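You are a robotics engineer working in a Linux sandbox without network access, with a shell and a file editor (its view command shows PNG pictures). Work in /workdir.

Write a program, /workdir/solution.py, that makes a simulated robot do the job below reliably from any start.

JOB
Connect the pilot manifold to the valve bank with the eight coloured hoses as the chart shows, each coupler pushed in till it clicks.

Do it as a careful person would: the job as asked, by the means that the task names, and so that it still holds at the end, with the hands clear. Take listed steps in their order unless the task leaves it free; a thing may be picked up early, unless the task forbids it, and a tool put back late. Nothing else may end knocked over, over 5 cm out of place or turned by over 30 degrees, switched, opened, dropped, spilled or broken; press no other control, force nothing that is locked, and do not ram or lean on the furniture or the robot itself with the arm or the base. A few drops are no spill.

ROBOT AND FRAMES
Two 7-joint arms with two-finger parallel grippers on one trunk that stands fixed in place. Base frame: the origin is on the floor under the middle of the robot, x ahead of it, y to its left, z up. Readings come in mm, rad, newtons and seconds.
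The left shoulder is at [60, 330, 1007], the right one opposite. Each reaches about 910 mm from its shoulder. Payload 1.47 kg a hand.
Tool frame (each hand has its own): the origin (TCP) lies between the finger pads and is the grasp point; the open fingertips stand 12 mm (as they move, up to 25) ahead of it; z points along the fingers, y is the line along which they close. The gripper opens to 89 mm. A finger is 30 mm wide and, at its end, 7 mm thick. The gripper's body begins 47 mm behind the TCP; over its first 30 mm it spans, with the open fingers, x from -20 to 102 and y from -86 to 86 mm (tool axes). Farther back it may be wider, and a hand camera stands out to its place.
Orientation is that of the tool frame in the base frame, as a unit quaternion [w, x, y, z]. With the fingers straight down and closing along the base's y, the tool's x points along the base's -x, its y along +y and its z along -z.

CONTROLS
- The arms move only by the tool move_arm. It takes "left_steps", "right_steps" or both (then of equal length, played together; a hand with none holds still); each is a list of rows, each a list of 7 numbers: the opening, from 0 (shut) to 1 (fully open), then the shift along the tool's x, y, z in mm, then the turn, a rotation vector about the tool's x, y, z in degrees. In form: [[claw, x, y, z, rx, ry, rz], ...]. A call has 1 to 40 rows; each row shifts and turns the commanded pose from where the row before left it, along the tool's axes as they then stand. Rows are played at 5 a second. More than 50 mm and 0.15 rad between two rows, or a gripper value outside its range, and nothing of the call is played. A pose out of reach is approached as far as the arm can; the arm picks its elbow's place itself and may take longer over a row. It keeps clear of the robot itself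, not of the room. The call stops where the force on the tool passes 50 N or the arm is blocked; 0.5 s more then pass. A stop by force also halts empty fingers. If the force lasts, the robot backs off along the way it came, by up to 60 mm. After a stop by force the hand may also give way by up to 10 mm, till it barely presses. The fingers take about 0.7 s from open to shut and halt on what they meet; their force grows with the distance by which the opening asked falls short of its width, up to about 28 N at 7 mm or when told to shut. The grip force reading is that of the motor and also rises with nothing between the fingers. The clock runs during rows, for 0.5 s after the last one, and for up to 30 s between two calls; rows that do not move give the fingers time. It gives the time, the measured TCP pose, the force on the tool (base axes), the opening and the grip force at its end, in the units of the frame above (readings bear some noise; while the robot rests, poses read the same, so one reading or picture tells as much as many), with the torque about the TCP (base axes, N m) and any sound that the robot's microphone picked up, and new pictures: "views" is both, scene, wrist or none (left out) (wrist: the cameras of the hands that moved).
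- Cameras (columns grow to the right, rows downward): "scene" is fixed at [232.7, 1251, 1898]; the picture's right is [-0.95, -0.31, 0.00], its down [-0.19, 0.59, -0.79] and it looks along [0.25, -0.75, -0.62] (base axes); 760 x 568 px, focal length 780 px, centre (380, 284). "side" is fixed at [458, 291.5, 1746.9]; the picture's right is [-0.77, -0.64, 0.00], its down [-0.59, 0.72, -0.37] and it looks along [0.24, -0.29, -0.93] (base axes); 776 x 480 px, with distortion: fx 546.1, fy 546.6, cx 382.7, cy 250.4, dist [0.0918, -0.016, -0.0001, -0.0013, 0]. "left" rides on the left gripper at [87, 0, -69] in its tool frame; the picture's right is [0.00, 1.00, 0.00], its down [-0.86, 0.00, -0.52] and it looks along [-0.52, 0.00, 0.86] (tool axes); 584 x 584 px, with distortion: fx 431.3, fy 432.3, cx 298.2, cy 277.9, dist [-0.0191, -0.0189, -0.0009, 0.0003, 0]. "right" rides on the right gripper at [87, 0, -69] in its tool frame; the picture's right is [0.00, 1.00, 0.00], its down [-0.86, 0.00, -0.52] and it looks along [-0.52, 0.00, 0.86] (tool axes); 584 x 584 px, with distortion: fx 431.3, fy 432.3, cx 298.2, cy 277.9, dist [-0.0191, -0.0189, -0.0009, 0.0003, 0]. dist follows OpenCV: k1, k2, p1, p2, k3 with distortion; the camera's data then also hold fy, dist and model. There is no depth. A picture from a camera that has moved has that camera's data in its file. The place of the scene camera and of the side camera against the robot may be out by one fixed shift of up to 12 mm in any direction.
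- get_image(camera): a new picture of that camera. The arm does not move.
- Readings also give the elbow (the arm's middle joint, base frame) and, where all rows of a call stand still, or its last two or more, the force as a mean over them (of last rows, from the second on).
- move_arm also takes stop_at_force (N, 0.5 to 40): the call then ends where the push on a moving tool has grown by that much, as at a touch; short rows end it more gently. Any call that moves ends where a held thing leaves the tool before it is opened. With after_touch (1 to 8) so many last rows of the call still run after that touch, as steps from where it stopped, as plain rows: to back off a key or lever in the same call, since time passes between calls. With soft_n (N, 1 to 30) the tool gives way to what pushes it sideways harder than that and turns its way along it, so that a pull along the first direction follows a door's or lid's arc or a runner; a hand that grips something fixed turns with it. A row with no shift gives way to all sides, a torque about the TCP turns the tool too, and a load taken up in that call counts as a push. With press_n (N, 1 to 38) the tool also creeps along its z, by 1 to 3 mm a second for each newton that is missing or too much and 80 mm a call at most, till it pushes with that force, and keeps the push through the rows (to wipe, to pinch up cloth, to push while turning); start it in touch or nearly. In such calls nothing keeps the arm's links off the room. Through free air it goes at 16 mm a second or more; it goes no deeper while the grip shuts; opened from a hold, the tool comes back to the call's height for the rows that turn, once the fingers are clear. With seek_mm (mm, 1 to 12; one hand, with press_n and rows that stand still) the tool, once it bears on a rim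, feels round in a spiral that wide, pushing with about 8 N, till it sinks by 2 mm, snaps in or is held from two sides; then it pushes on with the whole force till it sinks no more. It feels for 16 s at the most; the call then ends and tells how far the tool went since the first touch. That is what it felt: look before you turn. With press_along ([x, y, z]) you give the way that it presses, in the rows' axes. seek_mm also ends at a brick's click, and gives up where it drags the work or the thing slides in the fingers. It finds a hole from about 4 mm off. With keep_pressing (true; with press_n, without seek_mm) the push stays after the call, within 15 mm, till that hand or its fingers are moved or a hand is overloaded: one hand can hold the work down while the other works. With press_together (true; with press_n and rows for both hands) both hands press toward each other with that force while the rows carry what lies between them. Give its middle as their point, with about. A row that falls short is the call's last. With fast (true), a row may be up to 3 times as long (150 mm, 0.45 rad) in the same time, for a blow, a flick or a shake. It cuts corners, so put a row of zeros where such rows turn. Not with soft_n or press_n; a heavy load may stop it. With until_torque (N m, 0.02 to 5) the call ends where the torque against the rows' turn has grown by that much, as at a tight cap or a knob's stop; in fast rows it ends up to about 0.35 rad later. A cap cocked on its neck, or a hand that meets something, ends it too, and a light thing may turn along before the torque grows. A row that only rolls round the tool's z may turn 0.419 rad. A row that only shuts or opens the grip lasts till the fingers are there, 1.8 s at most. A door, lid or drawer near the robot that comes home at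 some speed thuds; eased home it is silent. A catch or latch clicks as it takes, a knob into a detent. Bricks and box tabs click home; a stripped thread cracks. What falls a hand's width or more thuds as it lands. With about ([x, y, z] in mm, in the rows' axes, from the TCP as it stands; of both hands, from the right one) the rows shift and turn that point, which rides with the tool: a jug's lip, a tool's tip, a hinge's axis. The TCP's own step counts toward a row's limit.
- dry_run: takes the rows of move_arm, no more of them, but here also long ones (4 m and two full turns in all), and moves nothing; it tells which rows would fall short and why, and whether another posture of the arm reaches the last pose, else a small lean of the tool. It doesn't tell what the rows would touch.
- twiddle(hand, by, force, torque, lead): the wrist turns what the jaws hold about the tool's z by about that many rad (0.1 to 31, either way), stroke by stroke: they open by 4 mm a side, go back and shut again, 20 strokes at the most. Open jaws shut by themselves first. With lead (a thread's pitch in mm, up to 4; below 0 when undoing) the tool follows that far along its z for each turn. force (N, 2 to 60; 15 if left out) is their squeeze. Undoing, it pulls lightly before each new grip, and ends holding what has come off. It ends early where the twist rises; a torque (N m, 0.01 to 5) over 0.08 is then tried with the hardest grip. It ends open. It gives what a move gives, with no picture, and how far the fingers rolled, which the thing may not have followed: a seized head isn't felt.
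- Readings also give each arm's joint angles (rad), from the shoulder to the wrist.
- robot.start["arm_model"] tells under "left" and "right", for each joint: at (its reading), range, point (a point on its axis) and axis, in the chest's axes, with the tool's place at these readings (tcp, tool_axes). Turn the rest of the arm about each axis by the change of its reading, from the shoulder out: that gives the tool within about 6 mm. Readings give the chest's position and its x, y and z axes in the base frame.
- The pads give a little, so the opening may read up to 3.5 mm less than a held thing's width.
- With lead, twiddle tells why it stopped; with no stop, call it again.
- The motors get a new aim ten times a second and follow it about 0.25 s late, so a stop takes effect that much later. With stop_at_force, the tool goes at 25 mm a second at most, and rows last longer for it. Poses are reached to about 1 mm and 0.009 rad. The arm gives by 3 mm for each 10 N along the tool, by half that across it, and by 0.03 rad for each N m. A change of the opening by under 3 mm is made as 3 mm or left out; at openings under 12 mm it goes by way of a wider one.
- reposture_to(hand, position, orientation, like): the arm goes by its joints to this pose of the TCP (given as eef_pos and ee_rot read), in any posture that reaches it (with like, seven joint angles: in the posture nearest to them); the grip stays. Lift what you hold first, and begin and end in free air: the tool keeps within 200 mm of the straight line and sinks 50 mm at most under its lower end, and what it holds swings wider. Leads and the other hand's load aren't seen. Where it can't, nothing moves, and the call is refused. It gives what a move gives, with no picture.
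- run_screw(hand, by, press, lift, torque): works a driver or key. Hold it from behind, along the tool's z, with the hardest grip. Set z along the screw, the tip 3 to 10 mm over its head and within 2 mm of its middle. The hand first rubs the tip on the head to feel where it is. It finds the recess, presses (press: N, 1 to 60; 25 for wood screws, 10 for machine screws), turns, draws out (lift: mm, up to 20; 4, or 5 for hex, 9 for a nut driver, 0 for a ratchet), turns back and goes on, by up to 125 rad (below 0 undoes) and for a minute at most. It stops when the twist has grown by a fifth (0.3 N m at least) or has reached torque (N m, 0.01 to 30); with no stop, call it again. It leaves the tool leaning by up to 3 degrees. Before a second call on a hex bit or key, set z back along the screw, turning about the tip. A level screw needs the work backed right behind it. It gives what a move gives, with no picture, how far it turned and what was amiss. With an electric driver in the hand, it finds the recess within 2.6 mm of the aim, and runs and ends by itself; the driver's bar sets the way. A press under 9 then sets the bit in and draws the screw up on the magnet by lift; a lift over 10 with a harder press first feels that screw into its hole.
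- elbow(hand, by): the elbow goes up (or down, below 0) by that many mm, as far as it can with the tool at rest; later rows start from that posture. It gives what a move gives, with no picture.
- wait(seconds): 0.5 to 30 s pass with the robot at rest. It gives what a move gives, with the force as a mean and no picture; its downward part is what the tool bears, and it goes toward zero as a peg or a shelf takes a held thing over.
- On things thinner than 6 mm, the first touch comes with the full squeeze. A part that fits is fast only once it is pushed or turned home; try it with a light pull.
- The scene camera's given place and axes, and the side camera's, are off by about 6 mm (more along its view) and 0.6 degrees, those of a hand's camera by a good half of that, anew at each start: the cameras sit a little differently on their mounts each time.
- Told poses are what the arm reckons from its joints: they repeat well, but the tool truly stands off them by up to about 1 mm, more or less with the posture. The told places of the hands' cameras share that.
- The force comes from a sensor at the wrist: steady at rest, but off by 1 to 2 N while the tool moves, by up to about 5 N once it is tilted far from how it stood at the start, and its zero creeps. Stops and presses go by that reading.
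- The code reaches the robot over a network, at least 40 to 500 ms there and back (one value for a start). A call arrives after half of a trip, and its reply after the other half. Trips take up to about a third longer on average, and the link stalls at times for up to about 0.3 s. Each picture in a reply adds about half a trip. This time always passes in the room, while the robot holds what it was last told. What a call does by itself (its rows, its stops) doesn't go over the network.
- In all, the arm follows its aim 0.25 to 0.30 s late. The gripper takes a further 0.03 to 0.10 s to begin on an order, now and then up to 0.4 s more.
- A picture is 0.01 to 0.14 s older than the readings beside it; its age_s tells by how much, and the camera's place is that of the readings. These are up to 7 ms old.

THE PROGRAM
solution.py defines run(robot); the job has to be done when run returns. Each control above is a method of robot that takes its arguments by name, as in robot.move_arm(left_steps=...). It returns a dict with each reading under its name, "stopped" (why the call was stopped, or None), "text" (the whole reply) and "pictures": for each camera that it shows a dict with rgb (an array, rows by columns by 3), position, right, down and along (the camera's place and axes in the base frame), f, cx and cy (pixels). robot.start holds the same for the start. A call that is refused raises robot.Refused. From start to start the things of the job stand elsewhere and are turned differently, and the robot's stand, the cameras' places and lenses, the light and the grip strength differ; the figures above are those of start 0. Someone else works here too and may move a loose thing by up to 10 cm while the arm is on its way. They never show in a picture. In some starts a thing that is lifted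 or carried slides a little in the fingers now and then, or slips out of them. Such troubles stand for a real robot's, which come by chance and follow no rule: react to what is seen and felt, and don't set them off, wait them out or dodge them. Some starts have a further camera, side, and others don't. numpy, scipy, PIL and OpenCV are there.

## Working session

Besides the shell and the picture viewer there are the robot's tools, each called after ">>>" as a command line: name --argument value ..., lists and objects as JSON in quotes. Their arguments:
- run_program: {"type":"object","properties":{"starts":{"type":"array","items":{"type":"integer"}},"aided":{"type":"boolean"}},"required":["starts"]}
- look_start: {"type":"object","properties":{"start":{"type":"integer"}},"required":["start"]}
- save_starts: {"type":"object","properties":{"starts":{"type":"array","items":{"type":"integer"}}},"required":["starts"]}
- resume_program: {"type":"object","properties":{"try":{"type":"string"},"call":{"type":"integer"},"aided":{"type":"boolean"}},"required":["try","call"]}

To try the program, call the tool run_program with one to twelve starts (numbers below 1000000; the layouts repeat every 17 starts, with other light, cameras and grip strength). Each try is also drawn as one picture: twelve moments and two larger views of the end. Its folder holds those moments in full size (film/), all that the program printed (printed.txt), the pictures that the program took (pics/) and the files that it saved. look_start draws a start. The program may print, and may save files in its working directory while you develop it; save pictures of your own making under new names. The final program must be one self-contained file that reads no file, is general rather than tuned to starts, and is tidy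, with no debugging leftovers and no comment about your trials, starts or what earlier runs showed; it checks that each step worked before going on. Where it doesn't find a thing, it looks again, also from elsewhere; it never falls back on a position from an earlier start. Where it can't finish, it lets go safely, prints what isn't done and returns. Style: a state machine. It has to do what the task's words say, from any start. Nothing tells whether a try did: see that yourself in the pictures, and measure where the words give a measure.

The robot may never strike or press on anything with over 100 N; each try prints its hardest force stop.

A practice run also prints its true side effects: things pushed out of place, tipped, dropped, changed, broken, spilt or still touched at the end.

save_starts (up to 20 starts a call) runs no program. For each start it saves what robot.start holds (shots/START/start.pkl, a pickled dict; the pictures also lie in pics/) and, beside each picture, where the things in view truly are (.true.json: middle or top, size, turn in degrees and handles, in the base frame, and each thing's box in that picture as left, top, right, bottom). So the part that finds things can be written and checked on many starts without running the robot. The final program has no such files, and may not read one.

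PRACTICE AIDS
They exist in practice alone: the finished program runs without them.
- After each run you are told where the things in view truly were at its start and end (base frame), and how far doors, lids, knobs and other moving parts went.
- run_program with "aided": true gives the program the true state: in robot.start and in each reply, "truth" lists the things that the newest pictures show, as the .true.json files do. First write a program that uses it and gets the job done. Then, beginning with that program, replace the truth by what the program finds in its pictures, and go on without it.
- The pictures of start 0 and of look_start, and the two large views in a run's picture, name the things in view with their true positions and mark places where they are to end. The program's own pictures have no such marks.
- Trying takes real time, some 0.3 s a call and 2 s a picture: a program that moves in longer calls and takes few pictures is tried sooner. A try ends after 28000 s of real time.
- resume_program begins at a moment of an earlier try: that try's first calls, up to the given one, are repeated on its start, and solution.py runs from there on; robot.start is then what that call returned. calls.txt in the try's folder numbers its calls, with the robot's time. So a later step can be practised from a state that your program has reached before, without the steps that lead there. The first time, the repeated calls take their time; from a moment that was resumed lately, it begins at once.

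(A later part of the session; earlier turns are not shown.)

```bash
cd /workdir && ls dev dev/s runs && cat dev/build.sh && cat dev/tail.py && cat dev/s/00_head.py dev/s/10_arms.py
```

```text
dev:
ba.py
base.py
base2.py
build.sh
cam.py
data.py
e1.py
e2.py
e3.py
e4.py
e5.py
kin.py
kin2.py
lg.sh
lib.py
mont.py
s
tail.py

dev/s:
00_head.py
10_arms.py
20_vision.py
30_plan.py
40_job.py

runs:
002_start0
003_start0
004_start0
005_start0
006_start0
007_start0
008_start0
009_start0
010_start0
010_start17
010_start34
011_start0
011_start1
011_start2
011_start3
011_start4
011_start5
011_start6
011_start7
011_start8
012_start10
012_start11
012_start12
012_start13
012_start14
012_start15
012_start16
012_start9
013_start8
014_start8
#!/bin/bash
# dev build: parts + logging tail (+ optional experiment file)
cd /workdir; cat dev/s/*.py dev/tail.py "$@" > solution.py; python3 -m py_compile solution.py


import time as _t, pickle as _p, json as _j
np.set_printoptions(precision=1, suppress=True, linewidth=200)
_T0 = _t.time(); _S = dict(n=0, colour=None)
def note(*a):
    if a[0] == 'STATE': _S['colour'] = a[2]
    if a[0] == 'calibrated': _p.dump((np.r_[a[1], a[2]], a[3], a[4]), open('cal.pkl', 'wb'))
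    with open('log.txt', 'a') as f: print('  ', *[round(float(x), 2) if isinstance(x, (float, np.floating)) else (f'{x.middle} {np.round(x.axis * 57.3, 1)}' if isinstance(x, Coupler) else x) for x in a], file=f)
class spy:
    def __init__(s, robot): s.robot = robot; s.start = robot.start; s.Refused = robot.Refused
    def __getattr__(s, name):
        def call(**kw):
            r = getattr(s.robot, name)(**kw); _S['n'] += 1
            hands = [h for h in HANDS if h + '_steps' in kw or kw.get('hand') == h]
            stop = r.get('stopped'); stop = 'TOUCH' if stop and 'as much as was asked' in stop else stop
            line = f"#{_S['n']} {name[:4]} t={r.get('time', '')}" + (f' STOP {stop}' if stop else '') + (f" HEARD {r['heard']}" if r.get('heard') else '')
            for h in hands: line += f" | {h[0]} {np.array(r[h + '_eef_pos'])} F{np.array(r[h + '_force'])} g{r[h + '_finger_gap']}"
            T = r.get('truth') or []; T = T if isinstance(T, list) else T.get('things', [])
            if r.get('pictures'):
                line += ' PIC ' + ' '.join(f"{t['centre']}y{t.get('yaw')}t{t.get('tilt')}" for t in T if t['name'] == f"{_S['colour']} coupler")
            with open('log.txt', 'a') as f: print(line, file=f)
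            with open('replies.jsonl', 'a') as f: print(_j.dumps(dict(n=_S['n'], name=name, colour=_S['colour'], **{k: v for k, v in r.items() if k not in ('pictures', 'text')}), default=str), file=f)
            return r
        return call
def watch(job):
    for i in range(6): job.arms.call('get_image', camera=OTHER[job.holder])
def RISE(job): return dict(red=1.5, yellow=3, green=1.5, blue=6, orange=3).get(job.colour, 1.5)
"""Connects the pilot manifold to the valve bank with the eight coloured hoses.

For each hose, one hand takes a coupler off the table and lets the hose hang, and the other hand
catches the second coupler. Both couplers are then set into their ports and pushed till they click.
Lengths are in mm, angles in degrees and forces in N.
"""
from collections import Counter, namedtuple

import cv2
import numpy as np
from scipy import ndimage
from scipy.optimize import least_squares, minimize
from scipy.spatial.transform import Rotation

# The chart, in an order that leaves the way to each port open: the far row before the near one.
CHART = {
    'red': ('1', 'BOOM B'),
    'yellow': ('3', 'STEER B'),
    'green': ('4', 'DRIVE A'),
    'purple': ('7', 'SHAKER B'),
    'blue': ('2', 'SHAKER A'),
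    'teal': ('8', 'DRIVE B'),
    'orange': ('5', 'BOOM A'),
    'white': ('6', 'STEER A'),
}
HUES = {'red': 0, 'orange': 21, 'yellow': 52, 'green': 130, 'teal': 190, 'blue': 221, 'purple': 265}

# The port mouths, from the middle of the block that the manifold and the valve bank make up.
PORTS = {str(i + 1): (22 if i < 4 else -22, 171 - 46 * (i % 4), 0) for i in range(8)}
PORTS.update({f'{valve} {row}': (25 if row == 'B' else -25, -33 - 46 * i, 0)
              for i, valve in enumerate(('BOOM', 'SHAKER', 'STEER', 'DRIVE')) for row in 'AB'})
PORT_HEIGHT = 49          # of the mouths over the table
FRONT_STRIP = 200         # width of the table in front of the block's middle
BENCH_HEIGHT = 740        # rough height of the table, to begin the search with

# A coupler from its tip to its hose: start and end along the axis, radius, whether it is coloured.
COUPLER = ((-26.5, -14, 3.2, False), (-14, -7, 8.6, False), (-7, 15, 8.7, True),
           (15, 26.5, 4.2, False), (26.5, 36, 3.0, True))
TIP = 26.5                # from a coupler's middle to its tip
NIPPLE = 12.5             # how deep a coupler goes in
LYING = 7                 # height of a lying coupler's axis

HANDS = ('left', 'right')
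SIDE = {'left': 1, 'right': -1}
OTHER = {'left': 'right', 'right': 'left'}
FULL_GAP = 89
FINGERTIP = 23            # how far the nearly shut fingers reach past the TCP
LEAN = 12                 # of the fingers to a held coupler; it keeps the wrist off the table

# Joint angles typical of an arm that reaches down from above, and of one that reaches in level.
FROM_ABOVE = (0, 0, 0, 2, 0, 1, 0)
LEVEL = (-0.27, 0.81, 0.70, 2.37, 0.02, -1.24, -0.50)

X, Y, Z = np.eye(3)
Pose = namedtuple('Pose', 'at axes')
Coupler = namedtuple('Coupler', 'middle axis')    # the axis points from the tip to the hose
Grasp = namedtuple('Grasp', 'hand pose gap square')   # square: fit to plug in, not just to drag


# ---------------------------------------------------------------------------------- geometry

def vec(*values):
    return np.array(values, float)


def unit(vector):
    return vector / np.linalg.norm(vector)


def turn(axis, degrees):
    return Rotation.from_rotvec(axis * np.radians(degrees)).as_matrix()


def heading(yaw):
    return turn(Z, yaw) @ X


def facing(yaw, raised):
    """Tool axes with the fingers raised from straight down toward a heading, the camera on top."""
    return turn(Z, yaw) @ turn(Y, -raised) @ np.diag([1.0, -1.0, -1.0])


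def holding(axis, ahead):
    """Tool axes for holding a coupler along an axis, with the fingers coming along 'ahead'."""
    axis = unit(axis)
    ahead = unit(ahead - axis * (axis @ ahead))
    return np.column_stack([axis, np.cross(ahead, axis), ahead]) @ turn(Y, -LEAN)


def shifted(pose, by):
    return Pose(pose.at + by, pose.axes)


def between(first, last, share):
    twist = Rotation.from_matrix(first.axes.T @ last.axes).as_rotvec()
    return Pose(first.at + (last.at - first.at) * share,
                first.axes @ Rotation.from_rotvec(twist * share).as_matrix())


def angle_between(first, last):
    return np.degrees(Rotation.from_matrix(first.axes.T @ last.axes).magnitude())


def box_corners(low, high):
    return np.array([(x, y, z) for x in (low[0], high[0]) for y in (low[1], high[1])
                     for z in (low[2], high[2])], float)


class Block:
    """The manifold and the valve bank on their common base plate."""

    def __init__(self, x, y, z, yaw):
        self.middle, self.yaw, self.axes = vec(x, y, z), yaw, turn(Z, yaw)
        self.table = z - PORT_HEIGHT

    def place(self, points):
        return self.middle + np.asarray(points, float) @ self.axes.T

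    def ports(self):
        return self.place(list(PORTS.values()))

    def outline(self):
        plate = box_corners((-52, -240, -PORT_HEIGHT), (52, 220, -PORT_HEIGHT))
        return self.place(np.vstack([plate, box_corners((-50, -208, -8), (50, 200, 0))]))

    def distance(self, points, with_hoses):
        """How far points are from the block, or from it and the hoses that arch over it."""
        local = (points - self.middle) @ self.axes
        beyond = np.abs(local) - (45, 195, 240 if with_hoses else 0)
        beyond[local[:, 2] < 0, 2] = 0
        return np.linalg.norm(np.maximum(beyond, 0), axis=1)


# -------------------------------------------------------------------------------------- arms

class Trouble(Exception):
    """A step went wrong: a coupler slipped, or an arm was stopped or can't get there."""


class ArmModel:
    """The kinematics of one arm."""

    def __init__(self, start, hand):
        model = start['arm_model'][hand]
        chest, origin = np.array(start['chest axes'], float).T, vec(*start['chest position'])
        self.zero = vec(*model['at'])
        self.low, self.high = (np.array(model['range']) + (0.08, -0.08)).T
        self.low[3] = 0.55    # the elbow stays a little bent
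        self.points = np.array(model['point']) @ chest.T + origin
        self.axes = np.array([unit(vec(*axis)) for axis in model['axis']]) @ chest.T
        self.tool = Pose(chest @ model['tcp'] + origin,
                         Rotation.from_matrix(chest @ np.array(model['tool_axes']).T).as_matrix())

    def forward(self, angles):
        """The tool's pose, and a point and the axis of each joint."""
        turns = Rotation.from_rotvec(self.axes * (angles - self.zero)[:, None]).as_matrix()
        rotation, shift, points, axes = np.eye(3), np.zeros(3), [], []
        for point, axis, step in zip(self.points, self.axes, turns):
            points.append(rotation @ point + shift)
            axes.append(rotation @ axis)
            rotation = rotation @ step
            shift = points[-1] - rotation @ point
        tool = Pose(rotation @ self.tool.at + shift, rotation @ self.tool.axes)
        return tool, np.array(points), np.array(axes)

    def solve(self, pose, angles):
        """Joint angles for a pose near the given ones, or None. Without axes the wrist stays."""
        angles = vec(*angles)
        for _ in range(60):
            tool, points, axes = self.forward(angles)
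            error, slope = pose.at - tool.at, np.cross(axes, tool.at - points).T
            if pose.axes is None:
                slope[:, 4:] = 0
            else:
                error = np.r_[error, 200 * cv2.Rodrigues(pose.axes @ tool.axes.T)[0].ravel()]
                slope = np.vstack([slope, 200 * axes.T])
            size = np.linalg.norm(error)
            if size < 0.5:
                return angles
            for _ in range(2):
                damped = slope @ slope.T + 100 * np.eye(len(error))
                step = slope.T @ np.linalg.solve(damped, error * min(1, 80 / size))
                slope[:, np.where(step < 0, angles <= self.low, angles >= self.high)] = 0
            angles = np.clip(angles + step, self.low, self.high)
        return None


class Arms:
    """Moves both arms to poses in the base frame and keeps their latest readings."""

    def __init__(self, robot):
        self.robot, self.readings = robot, dict(robot.start)
        self.model = {hand: ArmModel(robot.start, hand) for hand in HANDS}
        self.opening = {hand: 1.0 for hand in HANDS}
        self.carrying = set()

    def pose(self, hand):
        w, x, y, z = self.readings[hand + '_ee_rot']
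        axes = Rotation.from_quat([x, y, z, w]).as_matrix()
        return Pose(vec(*self.readings[hand + '_eef_pos']), axes)

    def angles(self, hand):
        return vec(*self.readings[hand + '_joint angles'])

    def gap(self, hand):
        return self.readings[hand + '_finger_gap']

    def holds_sleeve(self, hand):
        return self.opening[hand] == 0 and 12.5 < self.gap(hand) < 18.5

    def is_level(self, hand):
        return self.angles(hand)[5] < -0.3

    def call(self, control, **arguments):
        try:
            reply = getattr(self.robot, control)(**arguments)
        except self.robot.Refused as refusal:
            raise Trouble(f'{control} was refused: {refusal}') from None
        self.readings.update(reply)
        for hand in self.carrying:
            if not self.holds_sleeve(hand):
                raise Trouble(f'the coupler slipped in the {hand} hand')
        return reply

    def play(self, paths, still=0, **options):
        """Plays each hand's poses, one to a row, and then some rows at rest."""
        steps = {}
        for hand, path in paths.items():
            rows = []
            for first, last in zip([self.pose(hand)] + path, path):
                twist = Rotation.from_matrix(first.axes.T @ last.axes).as_rotvec(degrees=True)
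                rows.append(np.r_[self.opening[hand], (last.at - first.at) @ first.axes, twist])
            rows += [np.r_[self.opening[hand], np.zeros(6)]] * still
            steps[hand + '_steps'] = np.array(rows).tolist()
        feeling = 'stop_at_force' in options or 'press_n' in options
        count = len(rows)
        for first in range(0, count, 40):
            reply = self.call('move_arm', **{name: rows[first:first + 40]
                                             for name, rows in steps.items()},
                              **(options if first + 40 >= count else {}))
            if reply['stopped'] and not feeling:
                raise Trouble(reply['stopped'])
        return reply

    def move(self, ways, speed=200, **options):
        """Moves each hand straight from pose to pose along its way, the hands in step."""
        paths = {hand: [] for hand in ways}
        for goals in zip(*ways.values()):
            legs = {hand: (paths[hand][-1] if paths[hand] else self.pose(hand), goal)
                    for hand, goal in zip(ways, goals)}
            rows = int(max(max(np.linalg.norm(last.at - first.at) * 5 / speed,
                               angle_between(first, last) / 8)
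                           for first, last in legs.values())) + 1
            for hand, leg in legs.items():
                paths[hand] += [between(*leg, (row + 1) / rows) for row in range(rows)]
        return self.play(paths, **options)

    def go(self, hand, *way, **options):
        return self.move({hand: way}, **options)

    def glide(self, hand, goal, seconds):
        """A move that starts and ends so softly that a hanging hose doesn't swing."""
        times = np.linspace(0, 1, round(5 * seconds) + 1)[1:]
        shares = times - np.sin(2 * np.pi * times) / (2 * np.pi)
        self.play({hand: [between(self.pose(hand), goal, share) for share in shares]})

    def grip(self, hand, gap, **options):
        self.carrying.discard(hand)
        self.opening[hand] = gap / FULL_GAP
        return self.play({hand: []}, still=1, **options)

    def swing(self, hand, goal, posture):
        """Takes the tool straight to a pose while the arm changes to another posture."""
        model, first = self.model[hand], self.angles(hand)
        start, last = self.pose(hand), model.solve(goal, posture)
        for share in (1 / 3, 2 / 3, 1):
            place = Pose(start.at + (goal.at - start.at) * share, None)
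            angles = None if last is None else model.solve(place, first + (last - first) * share)
            if angles is None:
                raise Trouble(f'the {hand} arm cannot reach {goal.at.round()}')
            tool = goal if share == 1 else model.forward(angles)[0]
            x, y, z, w = Rotation.from_matrix(tool.axes).as_quat().tolist()
            self.call('reposture_to', hand=hand, position=tool.at.tolist(),
                      orientation=[w, x, y, z], like=angles.tolist())
```

```bash
cd /workdir && cat dev/s/40_job.py dev/s/30_plan.py
```

```text
# ----------------------------------------------------------------------------------- the job

LOOKOUTS = ((620, 300, 390), (560, 200, 380), (700, 380, 340))    # x, y to the side, height
CATCH_YAW = 50
HANG_DROP = (22, -57, -475)    # from the holding TCP to the middle of the hanging coupler


class Job:
    """The state machine: each state does one step, checks it and returns the next state."""

    def __init__(self, robot):
        self.arms = Arms(robot)
        self.block = None
        self.mounts = {hand: np.zeros(6) for hand in HANDS}
        self.grey = {hand: 1 for hand in HANDS}
        self.plugged, self.tries = [], Counter()
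        self.colour = self.grasp = self.parking = self.holder = None
        self.held, self.latched = {}, set()

    def run(self):
        state = self.survey
        while state:
            note('STATE', state.__name__, self.colour)  # DEV
            try:
                state = state()
            except Trouble as trouble:
                note('TROUBLE', trouble)  # DEV
                state = self.recover

    # Places and pictures

    def spot(self, hand, x, y, height):
        """A point at a height over the table, with y counted toward the hand's own side."""
        return vec(x, SIDE[hand] * y, height + (self.block.table if self.block else BENCH_HEIGHT))

    def picture(self, hand, reply):
        return Picture(reply['pictures'][hand], self.mounts[hand], self.grey[hand])

    def look_from(self, poses):
        """Moves hands along their ways and returns their cameras' pictures."""
        reply = self.arms.move(poses, still=1, views='wrist')
        return {hand: self.picture(hand, reply) for hand in poses}

    def look_down(self, x, y, height):
        poses = {hand: Pose(self.spot(hand, x, y, height), facing(0, 31)) for hand in HANDS}
        for hand in HANDS:
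            self.arms.opening[hand] = 1.0
            if self.arms.is_level(hand) or self.block is None:
                self.arms.swing(hand, poses[hand], FROM_ABOVE)
        return self.look_from({hand: [poses[hand]] for hand in HANDS})

    def planner(self, pictures):
        table_map = TableMap(list(pictures.values()), self.block, self.plugged)
        return Planner(self.arms.model, self.block, table_map, bool(self.plugged))

    def port(self, hand):
        return self.block.place(PORTS[CHART[self.colour][HANDS.index(hand)]])

    def port_yaw(self, hand):
        """The heading from which a hand comes to its port; from the side if the way is taken."""
        name = CHART[self.colour][HANDS.index(hand)]
        taken = [port for colour in self.plugged for port in CHART[colour]]
        if name == 'DRIVE B' and 'DRIVE A' in taken:
            return self.block.yaw + 70
        return self.block.yaw + (-20 if hand == 'left' else 15)

    def over_port(self, hand, port, height, back=0):
        """The pose that has the held coupler upright, with its tip that high over a port."""
        ahead, held = heading(self.port_yaw(hand)), self.held[hand]
        pitch = np.degrees(np.arctan2(-held.axis[2], held.axis[0])) - LEAN
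        axes = holding(Z, ahead) @ turn(Y, -pitch)
        return Pose(port + height * Z - back * ahead - axes @ (held.middle - TIP * held.axis), axes)

    def hanging_pose(self, x, y, height):
        side = SIDE[self.holder]
        return Pose(self.spot(self.holder, x, y, height), holding(-side * Y - 0.4 * Z, X - 0.6 * Z))

    # States

    def survey(self):
        """Finds the block and calibrates the hand cameras on its ports."""
        for lookout in ((650, 120, 330), (580, 120, 380), (720, 130, 300)):
            pictures = self.look_down(*lookout)
            self.block = find_block(pictures['left']) or find_block(pictures['right'])
            if self.block:
                break
        else:
            return None
        for hand, picture in pictures.items():
            image, seen = picture.from_above(np.arange(560, 900, 4), np.arange(-400, 400, 4),
                                             self.block.table)
            self.grey[hand] = np.median(image[seen], axis=0)
        views = [(hand, picture.data) for hand, picture in pictures.items()]
        for x, y, z, yaw, raised in ((-20, 115, 130, 0, 25), (-22, 190, 90, -60, 10),
                                     (-90, 130, 110, -20, 78), (-42, 110, 60, -15, 78)):
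            poses = {hand: Pose(self.block.place((x, SIDE[hand] * y, z)),
                                facing(self.block.yaw + SIDE[hand] * yaw, raised)) for hand in HANDS}
            for hand in HANDS:
                if raised > 60 and not self.arms.is_level(hand):
                    self.arms.swing(hand, poses[hand], LEVEL)
            pictures = self.look_from({hand: [poses[hand]] for hand in HANDS})
            views += [(hand, picture.data) for hand, picture in pictures.items()]
        self.block, self.mounts = calibrate(views, self.block)
        note('calibrated', self.block.middle, self.block.yaw, self.mounts, self.grey)  # DEV
        self.arms.move({hand: [Pose(self.spot(hand, 560, 280, 210), facing(0, 78))] for hand in HANDS})
        return self.next_hose

    def next_hose(self):
        waiting = [colour for colour in CHART
                   if colour not in self.plugged and self.tries[colour, 'find'] < 9]
        if not waiting:
            return None
        self.colour, self.latched = waiting[0], set()
        return self.find

    def find(self):
        """Looks down on the table for a way to take the hose."""
        tries = self.tries[self.colour, 'find']
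        if tries >= 9:
            return self.next_hose
        self.tries[self.colour, 'find'] += 1
        planner = self.planner(self.look_down(*LOOKOUTS[self.tries['unseen'] % len(LOOKOUTS)]))
        self.grasp = planner.plan(self.colour, self.tolerance())
        if self.grasp is None:
            self.tries['unseen'] += 1
            return self.find
        self.tries['unseen'] = 0
        self.parking = planner.parking(self.grasp)
        return self.approach

    def tolerance(self):
        """How crowded a square grasp may be; the more tries have failed, the more."""
        return 25 + 40 * max(0, self.tries[self.colour, 'find'] - 2)

    def beside_block(self, hand, pose):
        """A pose on the way to a grasp and back that is clear of the plugged hoses."""
        x, y, _ = pose.at
        return Pose(self.spot(hand, min(x, 660), max(SIDE[hand] * y, 380), 190), pose.axes)

    def approach(self):
        """Hovers over the grasp and looks again from there, in case the hose has moved."""
        hand = self.holder = self.grasp.hand
        way = [self.beside_block(hand, self.grasp.pose)]
        for _ in range(3):
            self.arms.opening[hand] = self.grasp.gap / FULL_GAP
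            pictures = self.look_from({hand: way + [shifted(self.grasp.pose, 50 * Z)]})
            previous = self.grasp
            self.grasp = self.planner(pictures).plan(self.colour, self.tolerance() + 25, previous)
            if self.grasp is None or self.grasp.hand != hand:
                break
            if (np.linalg.norm(self.grasp.pose.at - previous.pose.at) < 20
                    and angle_between(self.grasp.pose, previous.pose) < 25):
                return self.take
            way = [self.beside_block(hand, grasp.pose) for grasp in (previous, self.grasp)]
        return self.back_off

    def back_off(self):
        """Opens the hand that is down at the table and takes it away."""
        hand = self.holder
        self.arms.grip(hand, 40)
        pose = self.arms.pose(hand)
        self.arms.go(hand, shifted(pose, 45 * Z), self.beside_block(hand, pose))
        return self.find

    def take(self):
        """Feels for the table with the fingertips and shuts them."""
        hand, pose, gap, square = self.grasp
        self.arms.opening[hand] = gap / FULL_GAP
        self.arms.go(hand, shifted(pose, 30 * Z), shifted(pose, 6 * Z), speed=100)
        self.arms.go(hand, shifted(pose, -8 * Z), stop_at_force=4)
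        if gap > 40:    # the fingers reach farther as they shut
            self.arms.go(hand, shifted(self.arms.pose(hand), -pose.axes[2, 2] * (gap - 40) / 6 * Z))
        self.arms.grip(hand, 0)
        note('took', self.arms.pose(hand).at - pose.at, self.arms.gap(hand))  # DEV
        if square and self.arms.holds_sleeve(hand):
            return self.lift
        return self.drag if self.arms.gap(hand) > 2.5 else self.back_off

    def drag(self):
        """Pulls the end of the hose to a free place and lets go of it there."""
        hand = self.holder
        pose = self.arms.pose(hand)
        parking = Pose(vec(*self.parking.at[:2], pose.at[2] + 3), pose.axes)
        self.arms.go(hand, shifted(pose, 30 * Z), shifted(parking, 30 * Z), parking, speed=130)
        return self.back_off

    def lift(self):
        """Draws the hose out past the end of the block and up, its far end trailing."""
        hand, side = self.holder, SIDE[self.holder]
        pose = self.arms.pose(hand)
        self.arms.carrying.add(hand)
        self.arms.go(hand, shifted(pose, 25 * Z),
                     Pose(self.spot(hand, min(pose.at[0], 680), 510, 120), holding(-side * Y, -Z)),
                     Pose(self.spot(hand, 640, 490, 340), holding(-side * Y, 0.6 * X - Z)),
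                     self.hanging_pose(620, 470, 480), speed=150)
        return self.hang

    def hang(self):
        """Lifts the far end off the table so slowly that it hangs still, before the other hand."""
        hand, catcher = self.holder, OTHER[self.holder]
        waiting = Pose(self.spot(catcher, 540, 150, 190), facing(SIDE[hand] * 35, 78))
        if not self.arms.is_level(catcher):
            self.arms.swing(catcher, waiting, LEVEL)
        self.arms.opening[catcher] = 1.0
        self.arms.go(catcher, waiting, self.catch_pose(self.hanging_coupler(), 90))
        self.arms.go(hand, self.hanging_pose(620, 470, 493), speed=20)
        self.arms.go(hand, self.hanging_pose(620, 470, 509), speed=RISE(self))
        self.arms.glide(hand, self.hanging_pose(585, 330, 590), 4.4)
        watch(self)  # DEV
        return self.catch

    def hanging_coupler(self):
        """Where the free coupler should hang."""
        return Coupler(self.hanging_pose(585, 330, 590).at
                       + HANG_DROP * vec(1, SIDE[self.holder], 1), Z)

    def catch_pose(self, coupler, back=0):
        ahead = heading(SIDE[self.holder] * CATCH_YAW)
        return shifted(grip_pose(coupler, ahead, 17), -back * ahead)

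    def catch(self):
        """Finds the hanging coupler in two views and grips it with the free hand."""
        hand = OTHER[self.holder]
        expected = self.hanging_coupler()
        aside = 22 * np.cross(Z, heading(SIDE[self.holder] * CATCH_YAW))
        evidences = [Evidence(self.look_from({hand: [pose]})[hand], self.colour) for pose in (
            shifted(self.catch_pose(expected, 70), aside - 15 * Z),
            shifted(self.catch_pose(expected, 30), -aside + 5 * Z))]
        coupler, quality = fit_coupler(
            evidences, lambda v: Coupler(expected.middle + v[:3], unit(vec(v[3], v[4], 57.3))),
            [(x, y, 0, 0, 0) for x in range(-30, 31, 5) for y in range(-30, 31, 5)], (3,) * 5)
        note('hanging', coupler, quality)  # DEV
        self.arms.go(hand, self.catch_pose(coupler, 25), self.catch_pose(coupler), speed=80)
        self.arms.grip(hand, 0)
        self.arms.carrying.add(hand)
        if not self.arms.holds_sleeve(hand):
            raise Trouble('the hanging coupler was missed')
        return self.bring

    def gauge_pose(self, hand):
        return Pose(self.spot(hand, 540, 65, 160), facing(-SIDE[hand] * CATCH_YAW, 78))

    def bring(self):
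        """Brings both couplers upright in front of the block, with the hose arching over them."""
        hand, catcher, side = self.holder, OTHER[self.holder], SIDE[self.holder]
        high = Pose(self.spot(hand, 570, 140, 430), holding(-side * Y + 0.3 * Z, X - 0.6 * Z))
        self.arms.move({hand: [high], catcher: [self.gauge_pose(catcher)]}, speed=150)
        self.arms.swing(hand, Pose(self.spot(hand, 555, 150, 160), facing(-side * 35, 78)), LEVEL)
        return self.gauge

    def gauge(self):
        """Measures how each coupler sits in its hand, with the cameras of both hands."""
        pictures = self.look_from({hand: [self.gauge_pose(hand)] for hand in HANDS})
        for hand in HANDS:
            pose, evidences = self.arms.pose(hand), []
            for picture in pictures.values():
                evidences.append(Evidence(picture, self.colour))
                for side in (1, -1):
                    if side * (picture.position - pose.at) @ pose.axes[:, 1] > -20:
                        evidences[-1].hide(pad_corners(pose, self.arms.gap(hand), side))
            coupler, quality = fit_coupler(
                evidences,
                lambda v: Coupler(pose.at + pose.axes @ (v[0], 0, v[1]),
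                                  pose.axes @ turn(Y, LEAN + v[2]) @ X),
                [(x, z, 0) for x in range(-14, 3, 4) for z in range(11, 26, 3)], (2, 2, 4))
            self.held[hand] = Coupler((coupler.middle - pose.at) @ pose.axes,
                                      coupler.axis @ pose.axes)
            note('held', hand, self.held[hand].middle, np.degrees(np.arctan2(-self.held[hand].axis[2], self.held[hand].axis[0])) - LEAN, quality, 'world', coupler.middle)  # DEV
        return self.enter

    def enter(self):
        """Sets both couplers into their ports."""
        ways = {}
        for hand in HANDS:
            near = self.over_port(hand, self.port(hand), 32, 80)
            ways[hand] = [Pose(vec(min(near.at[0], 580), *near.at[1:]), near.axes), near,
                          self.over_port(hand, self.port(hand), 32)]
        pictures = self.look_from(ways)
        ports = {}
        for hand in HANDS:
            mouths = port_mouths(pictures[hand], self.port(hand), (20, 20))
            ports[hand] = next((mouth for mouth in mouths
                                if np.linalg.norm(mouth - self.port(hand)) < 5), self.port(hand))
            note('port', hand, len(mouths), ports[hand] - self.port(hand))  # DEV
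        self.arms.move({hand: [self.over_port(hand, ports[hand], 4)] for hand in HANDS}, speed=60,
                       views='wrist',  # DEV
                       )
        for hand in HANDS:
            home = self.over_port(hand, ports[hand], -NIPPLE + 1.5)
            self.arms.go(hand, home, stop_at_force=5)
            note('entered', hand, self.arms.pose(hand).at - home.at)  # DEV
            if self.arms.pose(hand).at[2] > home.at[2] + 5:
                self.arms.play({hand: []}, still=2, press_n=14, seek_mm=5,
                               press_along=(-Z @ home.axes).tolist())
                note('sought', hand, self.arms.pose(hand).at - home.at)  # DEV
        return self.latch

    def shoulder_pose(self, hand):
        """The pose that has the fingers round the ferrule, just over the sleeve's shoulder."""
        axes = holding(Z, heading(self.port_yaw(hand)))
        return Pose(self.port(hand) + 36 * Z - axes @ (-15, 0, 13), axes)

    def latch(self):
        """Moves each grip up to the ferrule and pushes on the sleeve's shoulder till it clicks."""
        for hand in HANDS:
            self.arms.grip(hand, 26)
            self.arms.go(hand, self.shoulder_pose(hand), speed=100)
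            self.arms.grip(hand, 0)
        for hand in HANDS:
            reply = self.arms.go(hand, shifted(self.shoulder_pose(hand), -25 * Z), stop_at_force=40)
            if 'snap' in str(reply.get('heard')):
                self.latched.add(hand)
        note('latched', self.latched)  # DEV
        return self.withdraw

    def withdraw(self):
        """Opens both hands and draws them back the way they came."""
        self.arms.carrying.clear()
        for hand in HANDS:
            self.arms.opening[hand] = 26 / FULL_GAP
        self.arms.play({hand: [] for hand in HANDS}, still=2)
        ways = {}
        for hand in HANDS:
            back = shifted(self.shoulder_pose(hand), 8 * Z - 95 * heading(self.port_yaw(hand)))
            ways[hand] = [shifted(self.shoulder_pose(hand), 2 * Z), back,
                          Pose(self.spot(hand, 560, 280, 210), facing(0, 78))]
        self.arms.move(ways, speed=150,
                       views='scene',  # DEV
                       )
        self.plugged.append(self.colour)
        return self.next_hose

    def recover(self):
        return None


def run(robot):
    robot = spy(robot)  # DEV
    Job(robot).run()
# ---------------------------------------------------------------------------------- planning

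# Balls (x, y, z, radius in the tool frame) that fill the hand above its fingers, and its camera.
HAND_BALLS = np.array([(0, 35, -40, 25), (0, -35, -40, 25), (0, 0, -75, 50), (-5, 0, -115, 52),
                       (0, 0, -170, 48), (55, 0, -85, 18), (87, 0, -75, 22)], float)


def grip_pose(coupler, ahead, depth):
    """Where the tool holds a coupler by its sleeve, with its axis that far past the TCP."""
    axes = holding(coupler.axis, ahead)
    return Pose(coupler.middle + coupler.axis * 6.5 - axes[:, 2] * depth, axes)


def pad_corners(pose, gap, side):
    corners = box_corners((-15, side * gap / 2, -20), (15, side * (gap / 2 + 8), FINGERTIP))
    return pose.at + corners @ pose.axes.T


class Planner:
    """Chooses how to take hold of a hose that lies on the table."""

    def __init__(self, models, block, table_map, with_hoses):
        self.models, self.block, self.map, self.with_hoses = models, block, table_map, with_hoses
        self.chart_distance = ndimage.distance_transform_edt(~table_map.chart)
        self.free_distance = ndimage.distance_transform_edt(~table_map.things)

    def crowding(self, target, grasp):
        """The area of other things that the fingers would land on or sweep up."""
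        half = grasp.gap / 2 + 9
        finger = np.mgrid[-16:17, 0:1, FINGERTIP - 20:FINGERTIP + 1].reshape(3, -1).T
        low = grasp.pose.at + finger @ grasp.pose.axes.T
        low = low[low[:, 2] < self.block.table + 9]
        swept = low[:, None] + np.arange(-half, half, 0.7)[:, None] * grasp.pose.axes[:, 1]
        swept = swept.reshape(-1, 3)
        offset = swept - target.middle
        own = ((np.abs(offset @ np.cross(Z, target.axis)) < 12)
               & (np.abs(offset @ target.axis - 6) < 38))
        cells = np.unique(np.ravel_multi_index(self.map.cells(swept[~own]), self.map.things.shape))
        return self.map.things.ravel()[cells].sum()

    def possible(self, hand, pose):
        """Whether the arm reaches a pose and keeps off the block, its hoses and the chart."""
        balls = pose.at + HAND_BALLS[:, :3] @ pose.axes.T
        clearance = np.minimum(self.block.distance(balls, self.with_hoses),
                               self.chart_distance[self.map.cells(balls)] - 5)
        tips = np.vstack([pad_corners(pose, 50, side) for side in (1, -1)])
        if any(clearance < HAND_BALLS[:, 3]) or self.chart_distance[self.map.cells(tips)].min() < 4:
            return False
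        angles = self.models[hand].solve(pose, FROM_ABOVE)
        if angles is None or self.models[hand].solve(shifted(pose, 50 * Z), angles) is None:
            return False
        elbow, wrist = self.models[hand].forward(angles)[1][[3, 5]]
        arm = np.vstack([np.linspace(elbow, wrist, 5), np.linspace(wrist, balls[4], 3)])
        return self.block.distance(arm, self.with_hoses).min() > 50

    def square_grasps(self, coupler):
        hand = 'left' if coupler.middle[1] > 0 else 'right'
        for gap in (36, 27):
            grasp = Grasp(hand, grip_pose(coupler, -Z, 19.5), gap, True)
            yield self.crowding(coupler, grasp) + (36 - gap) / 2, grasp

    def slanted_grasps(self, target):
        """Grasps that reach farther: the fingers slant and may stand askew to the hose."""
        hand = 'left' if target.middle[1] > 0 else 'right'
        for yaw in range(-100, 101, 10):
            skew = np.degrees(np.arccos(min(1, abs(heading(yaw) @ target.axis))))
            for raised in (12, 25, 35, 45, 55) if skew < 62 else ():
                axes = facing(yaw, raised)
                corner = (target.middle - LYING * Z
                          - heading(yaw) * np.interp(raised, (12, 45), (12, 0)))
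                pose = Pose(corner - axes @ (-15, 0, FINGERTIP), axes)
                grasp = Grasp(hand, pose, np.interp(skew, (0, 60), (30, 66)), False)
                yield self.crowding(target, grasp) / 3 + skew + raised / 3, grasp

    def choose(self, options, limit, previous):
        def cost(option):
            if previous is None:
                return option[0] - abs(option[1].pose.at[1]) / 20
            return (option[0] + np.linalg.norm(option[1].pose.at - previous.pose.at) / 2
                    + angle_between(option[1].pose, previous.pose))

        for badness, grasp in sorted(options, key=cost):
            if badness < limit and self.possible(grasp.hand, grasp.pose):
                note('grasp', grasp.hand, grasp.pose.at, grasp.pose.axes[:, 2], grasp.gap, grasp.square, badness)  # DEV
                return grasp
        return None

    def plan(self, colour, tolerance, previous=None):
        """A square grasp of a coupler if there is room for one, else a grasp to drag by."""
        couplers = self.map.couplers(colour)
        grasp = self.choose([option for coupler in couplers
                             for option in self.square_grasps(coupler)], tolerance, previous)
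        grasp = grasp or self.choose([option for coupler in couplers for option
                                      in self.slanted_grasps(coupler)], 200, previous)
        return grasp or self.choose([option for stretch in self.map.stretches(colour) for option
                                     in self.slanted_grasps(stretch)], 200, previous)

    def parking(self, grasp):
        """A free place past the end of the block, to drag a hose's end to."""
        spots = [vec(x, SIDE[grasp.hand] * y, grasp.pose.at[2])
                 for y in (470, 510, 430) for x in (700, 660, 620)]
        for spot in sorted(spots, key=lambda at: -min(self.free_distance[self.map.cells(at)], 70)):
            if self.possible(grasp.hand, Pose(spot, grasp.pose.axes)):
                return Pose(spot, grasp.pose.axes)
        return Pose(spots[0], facing(0, 25))
```

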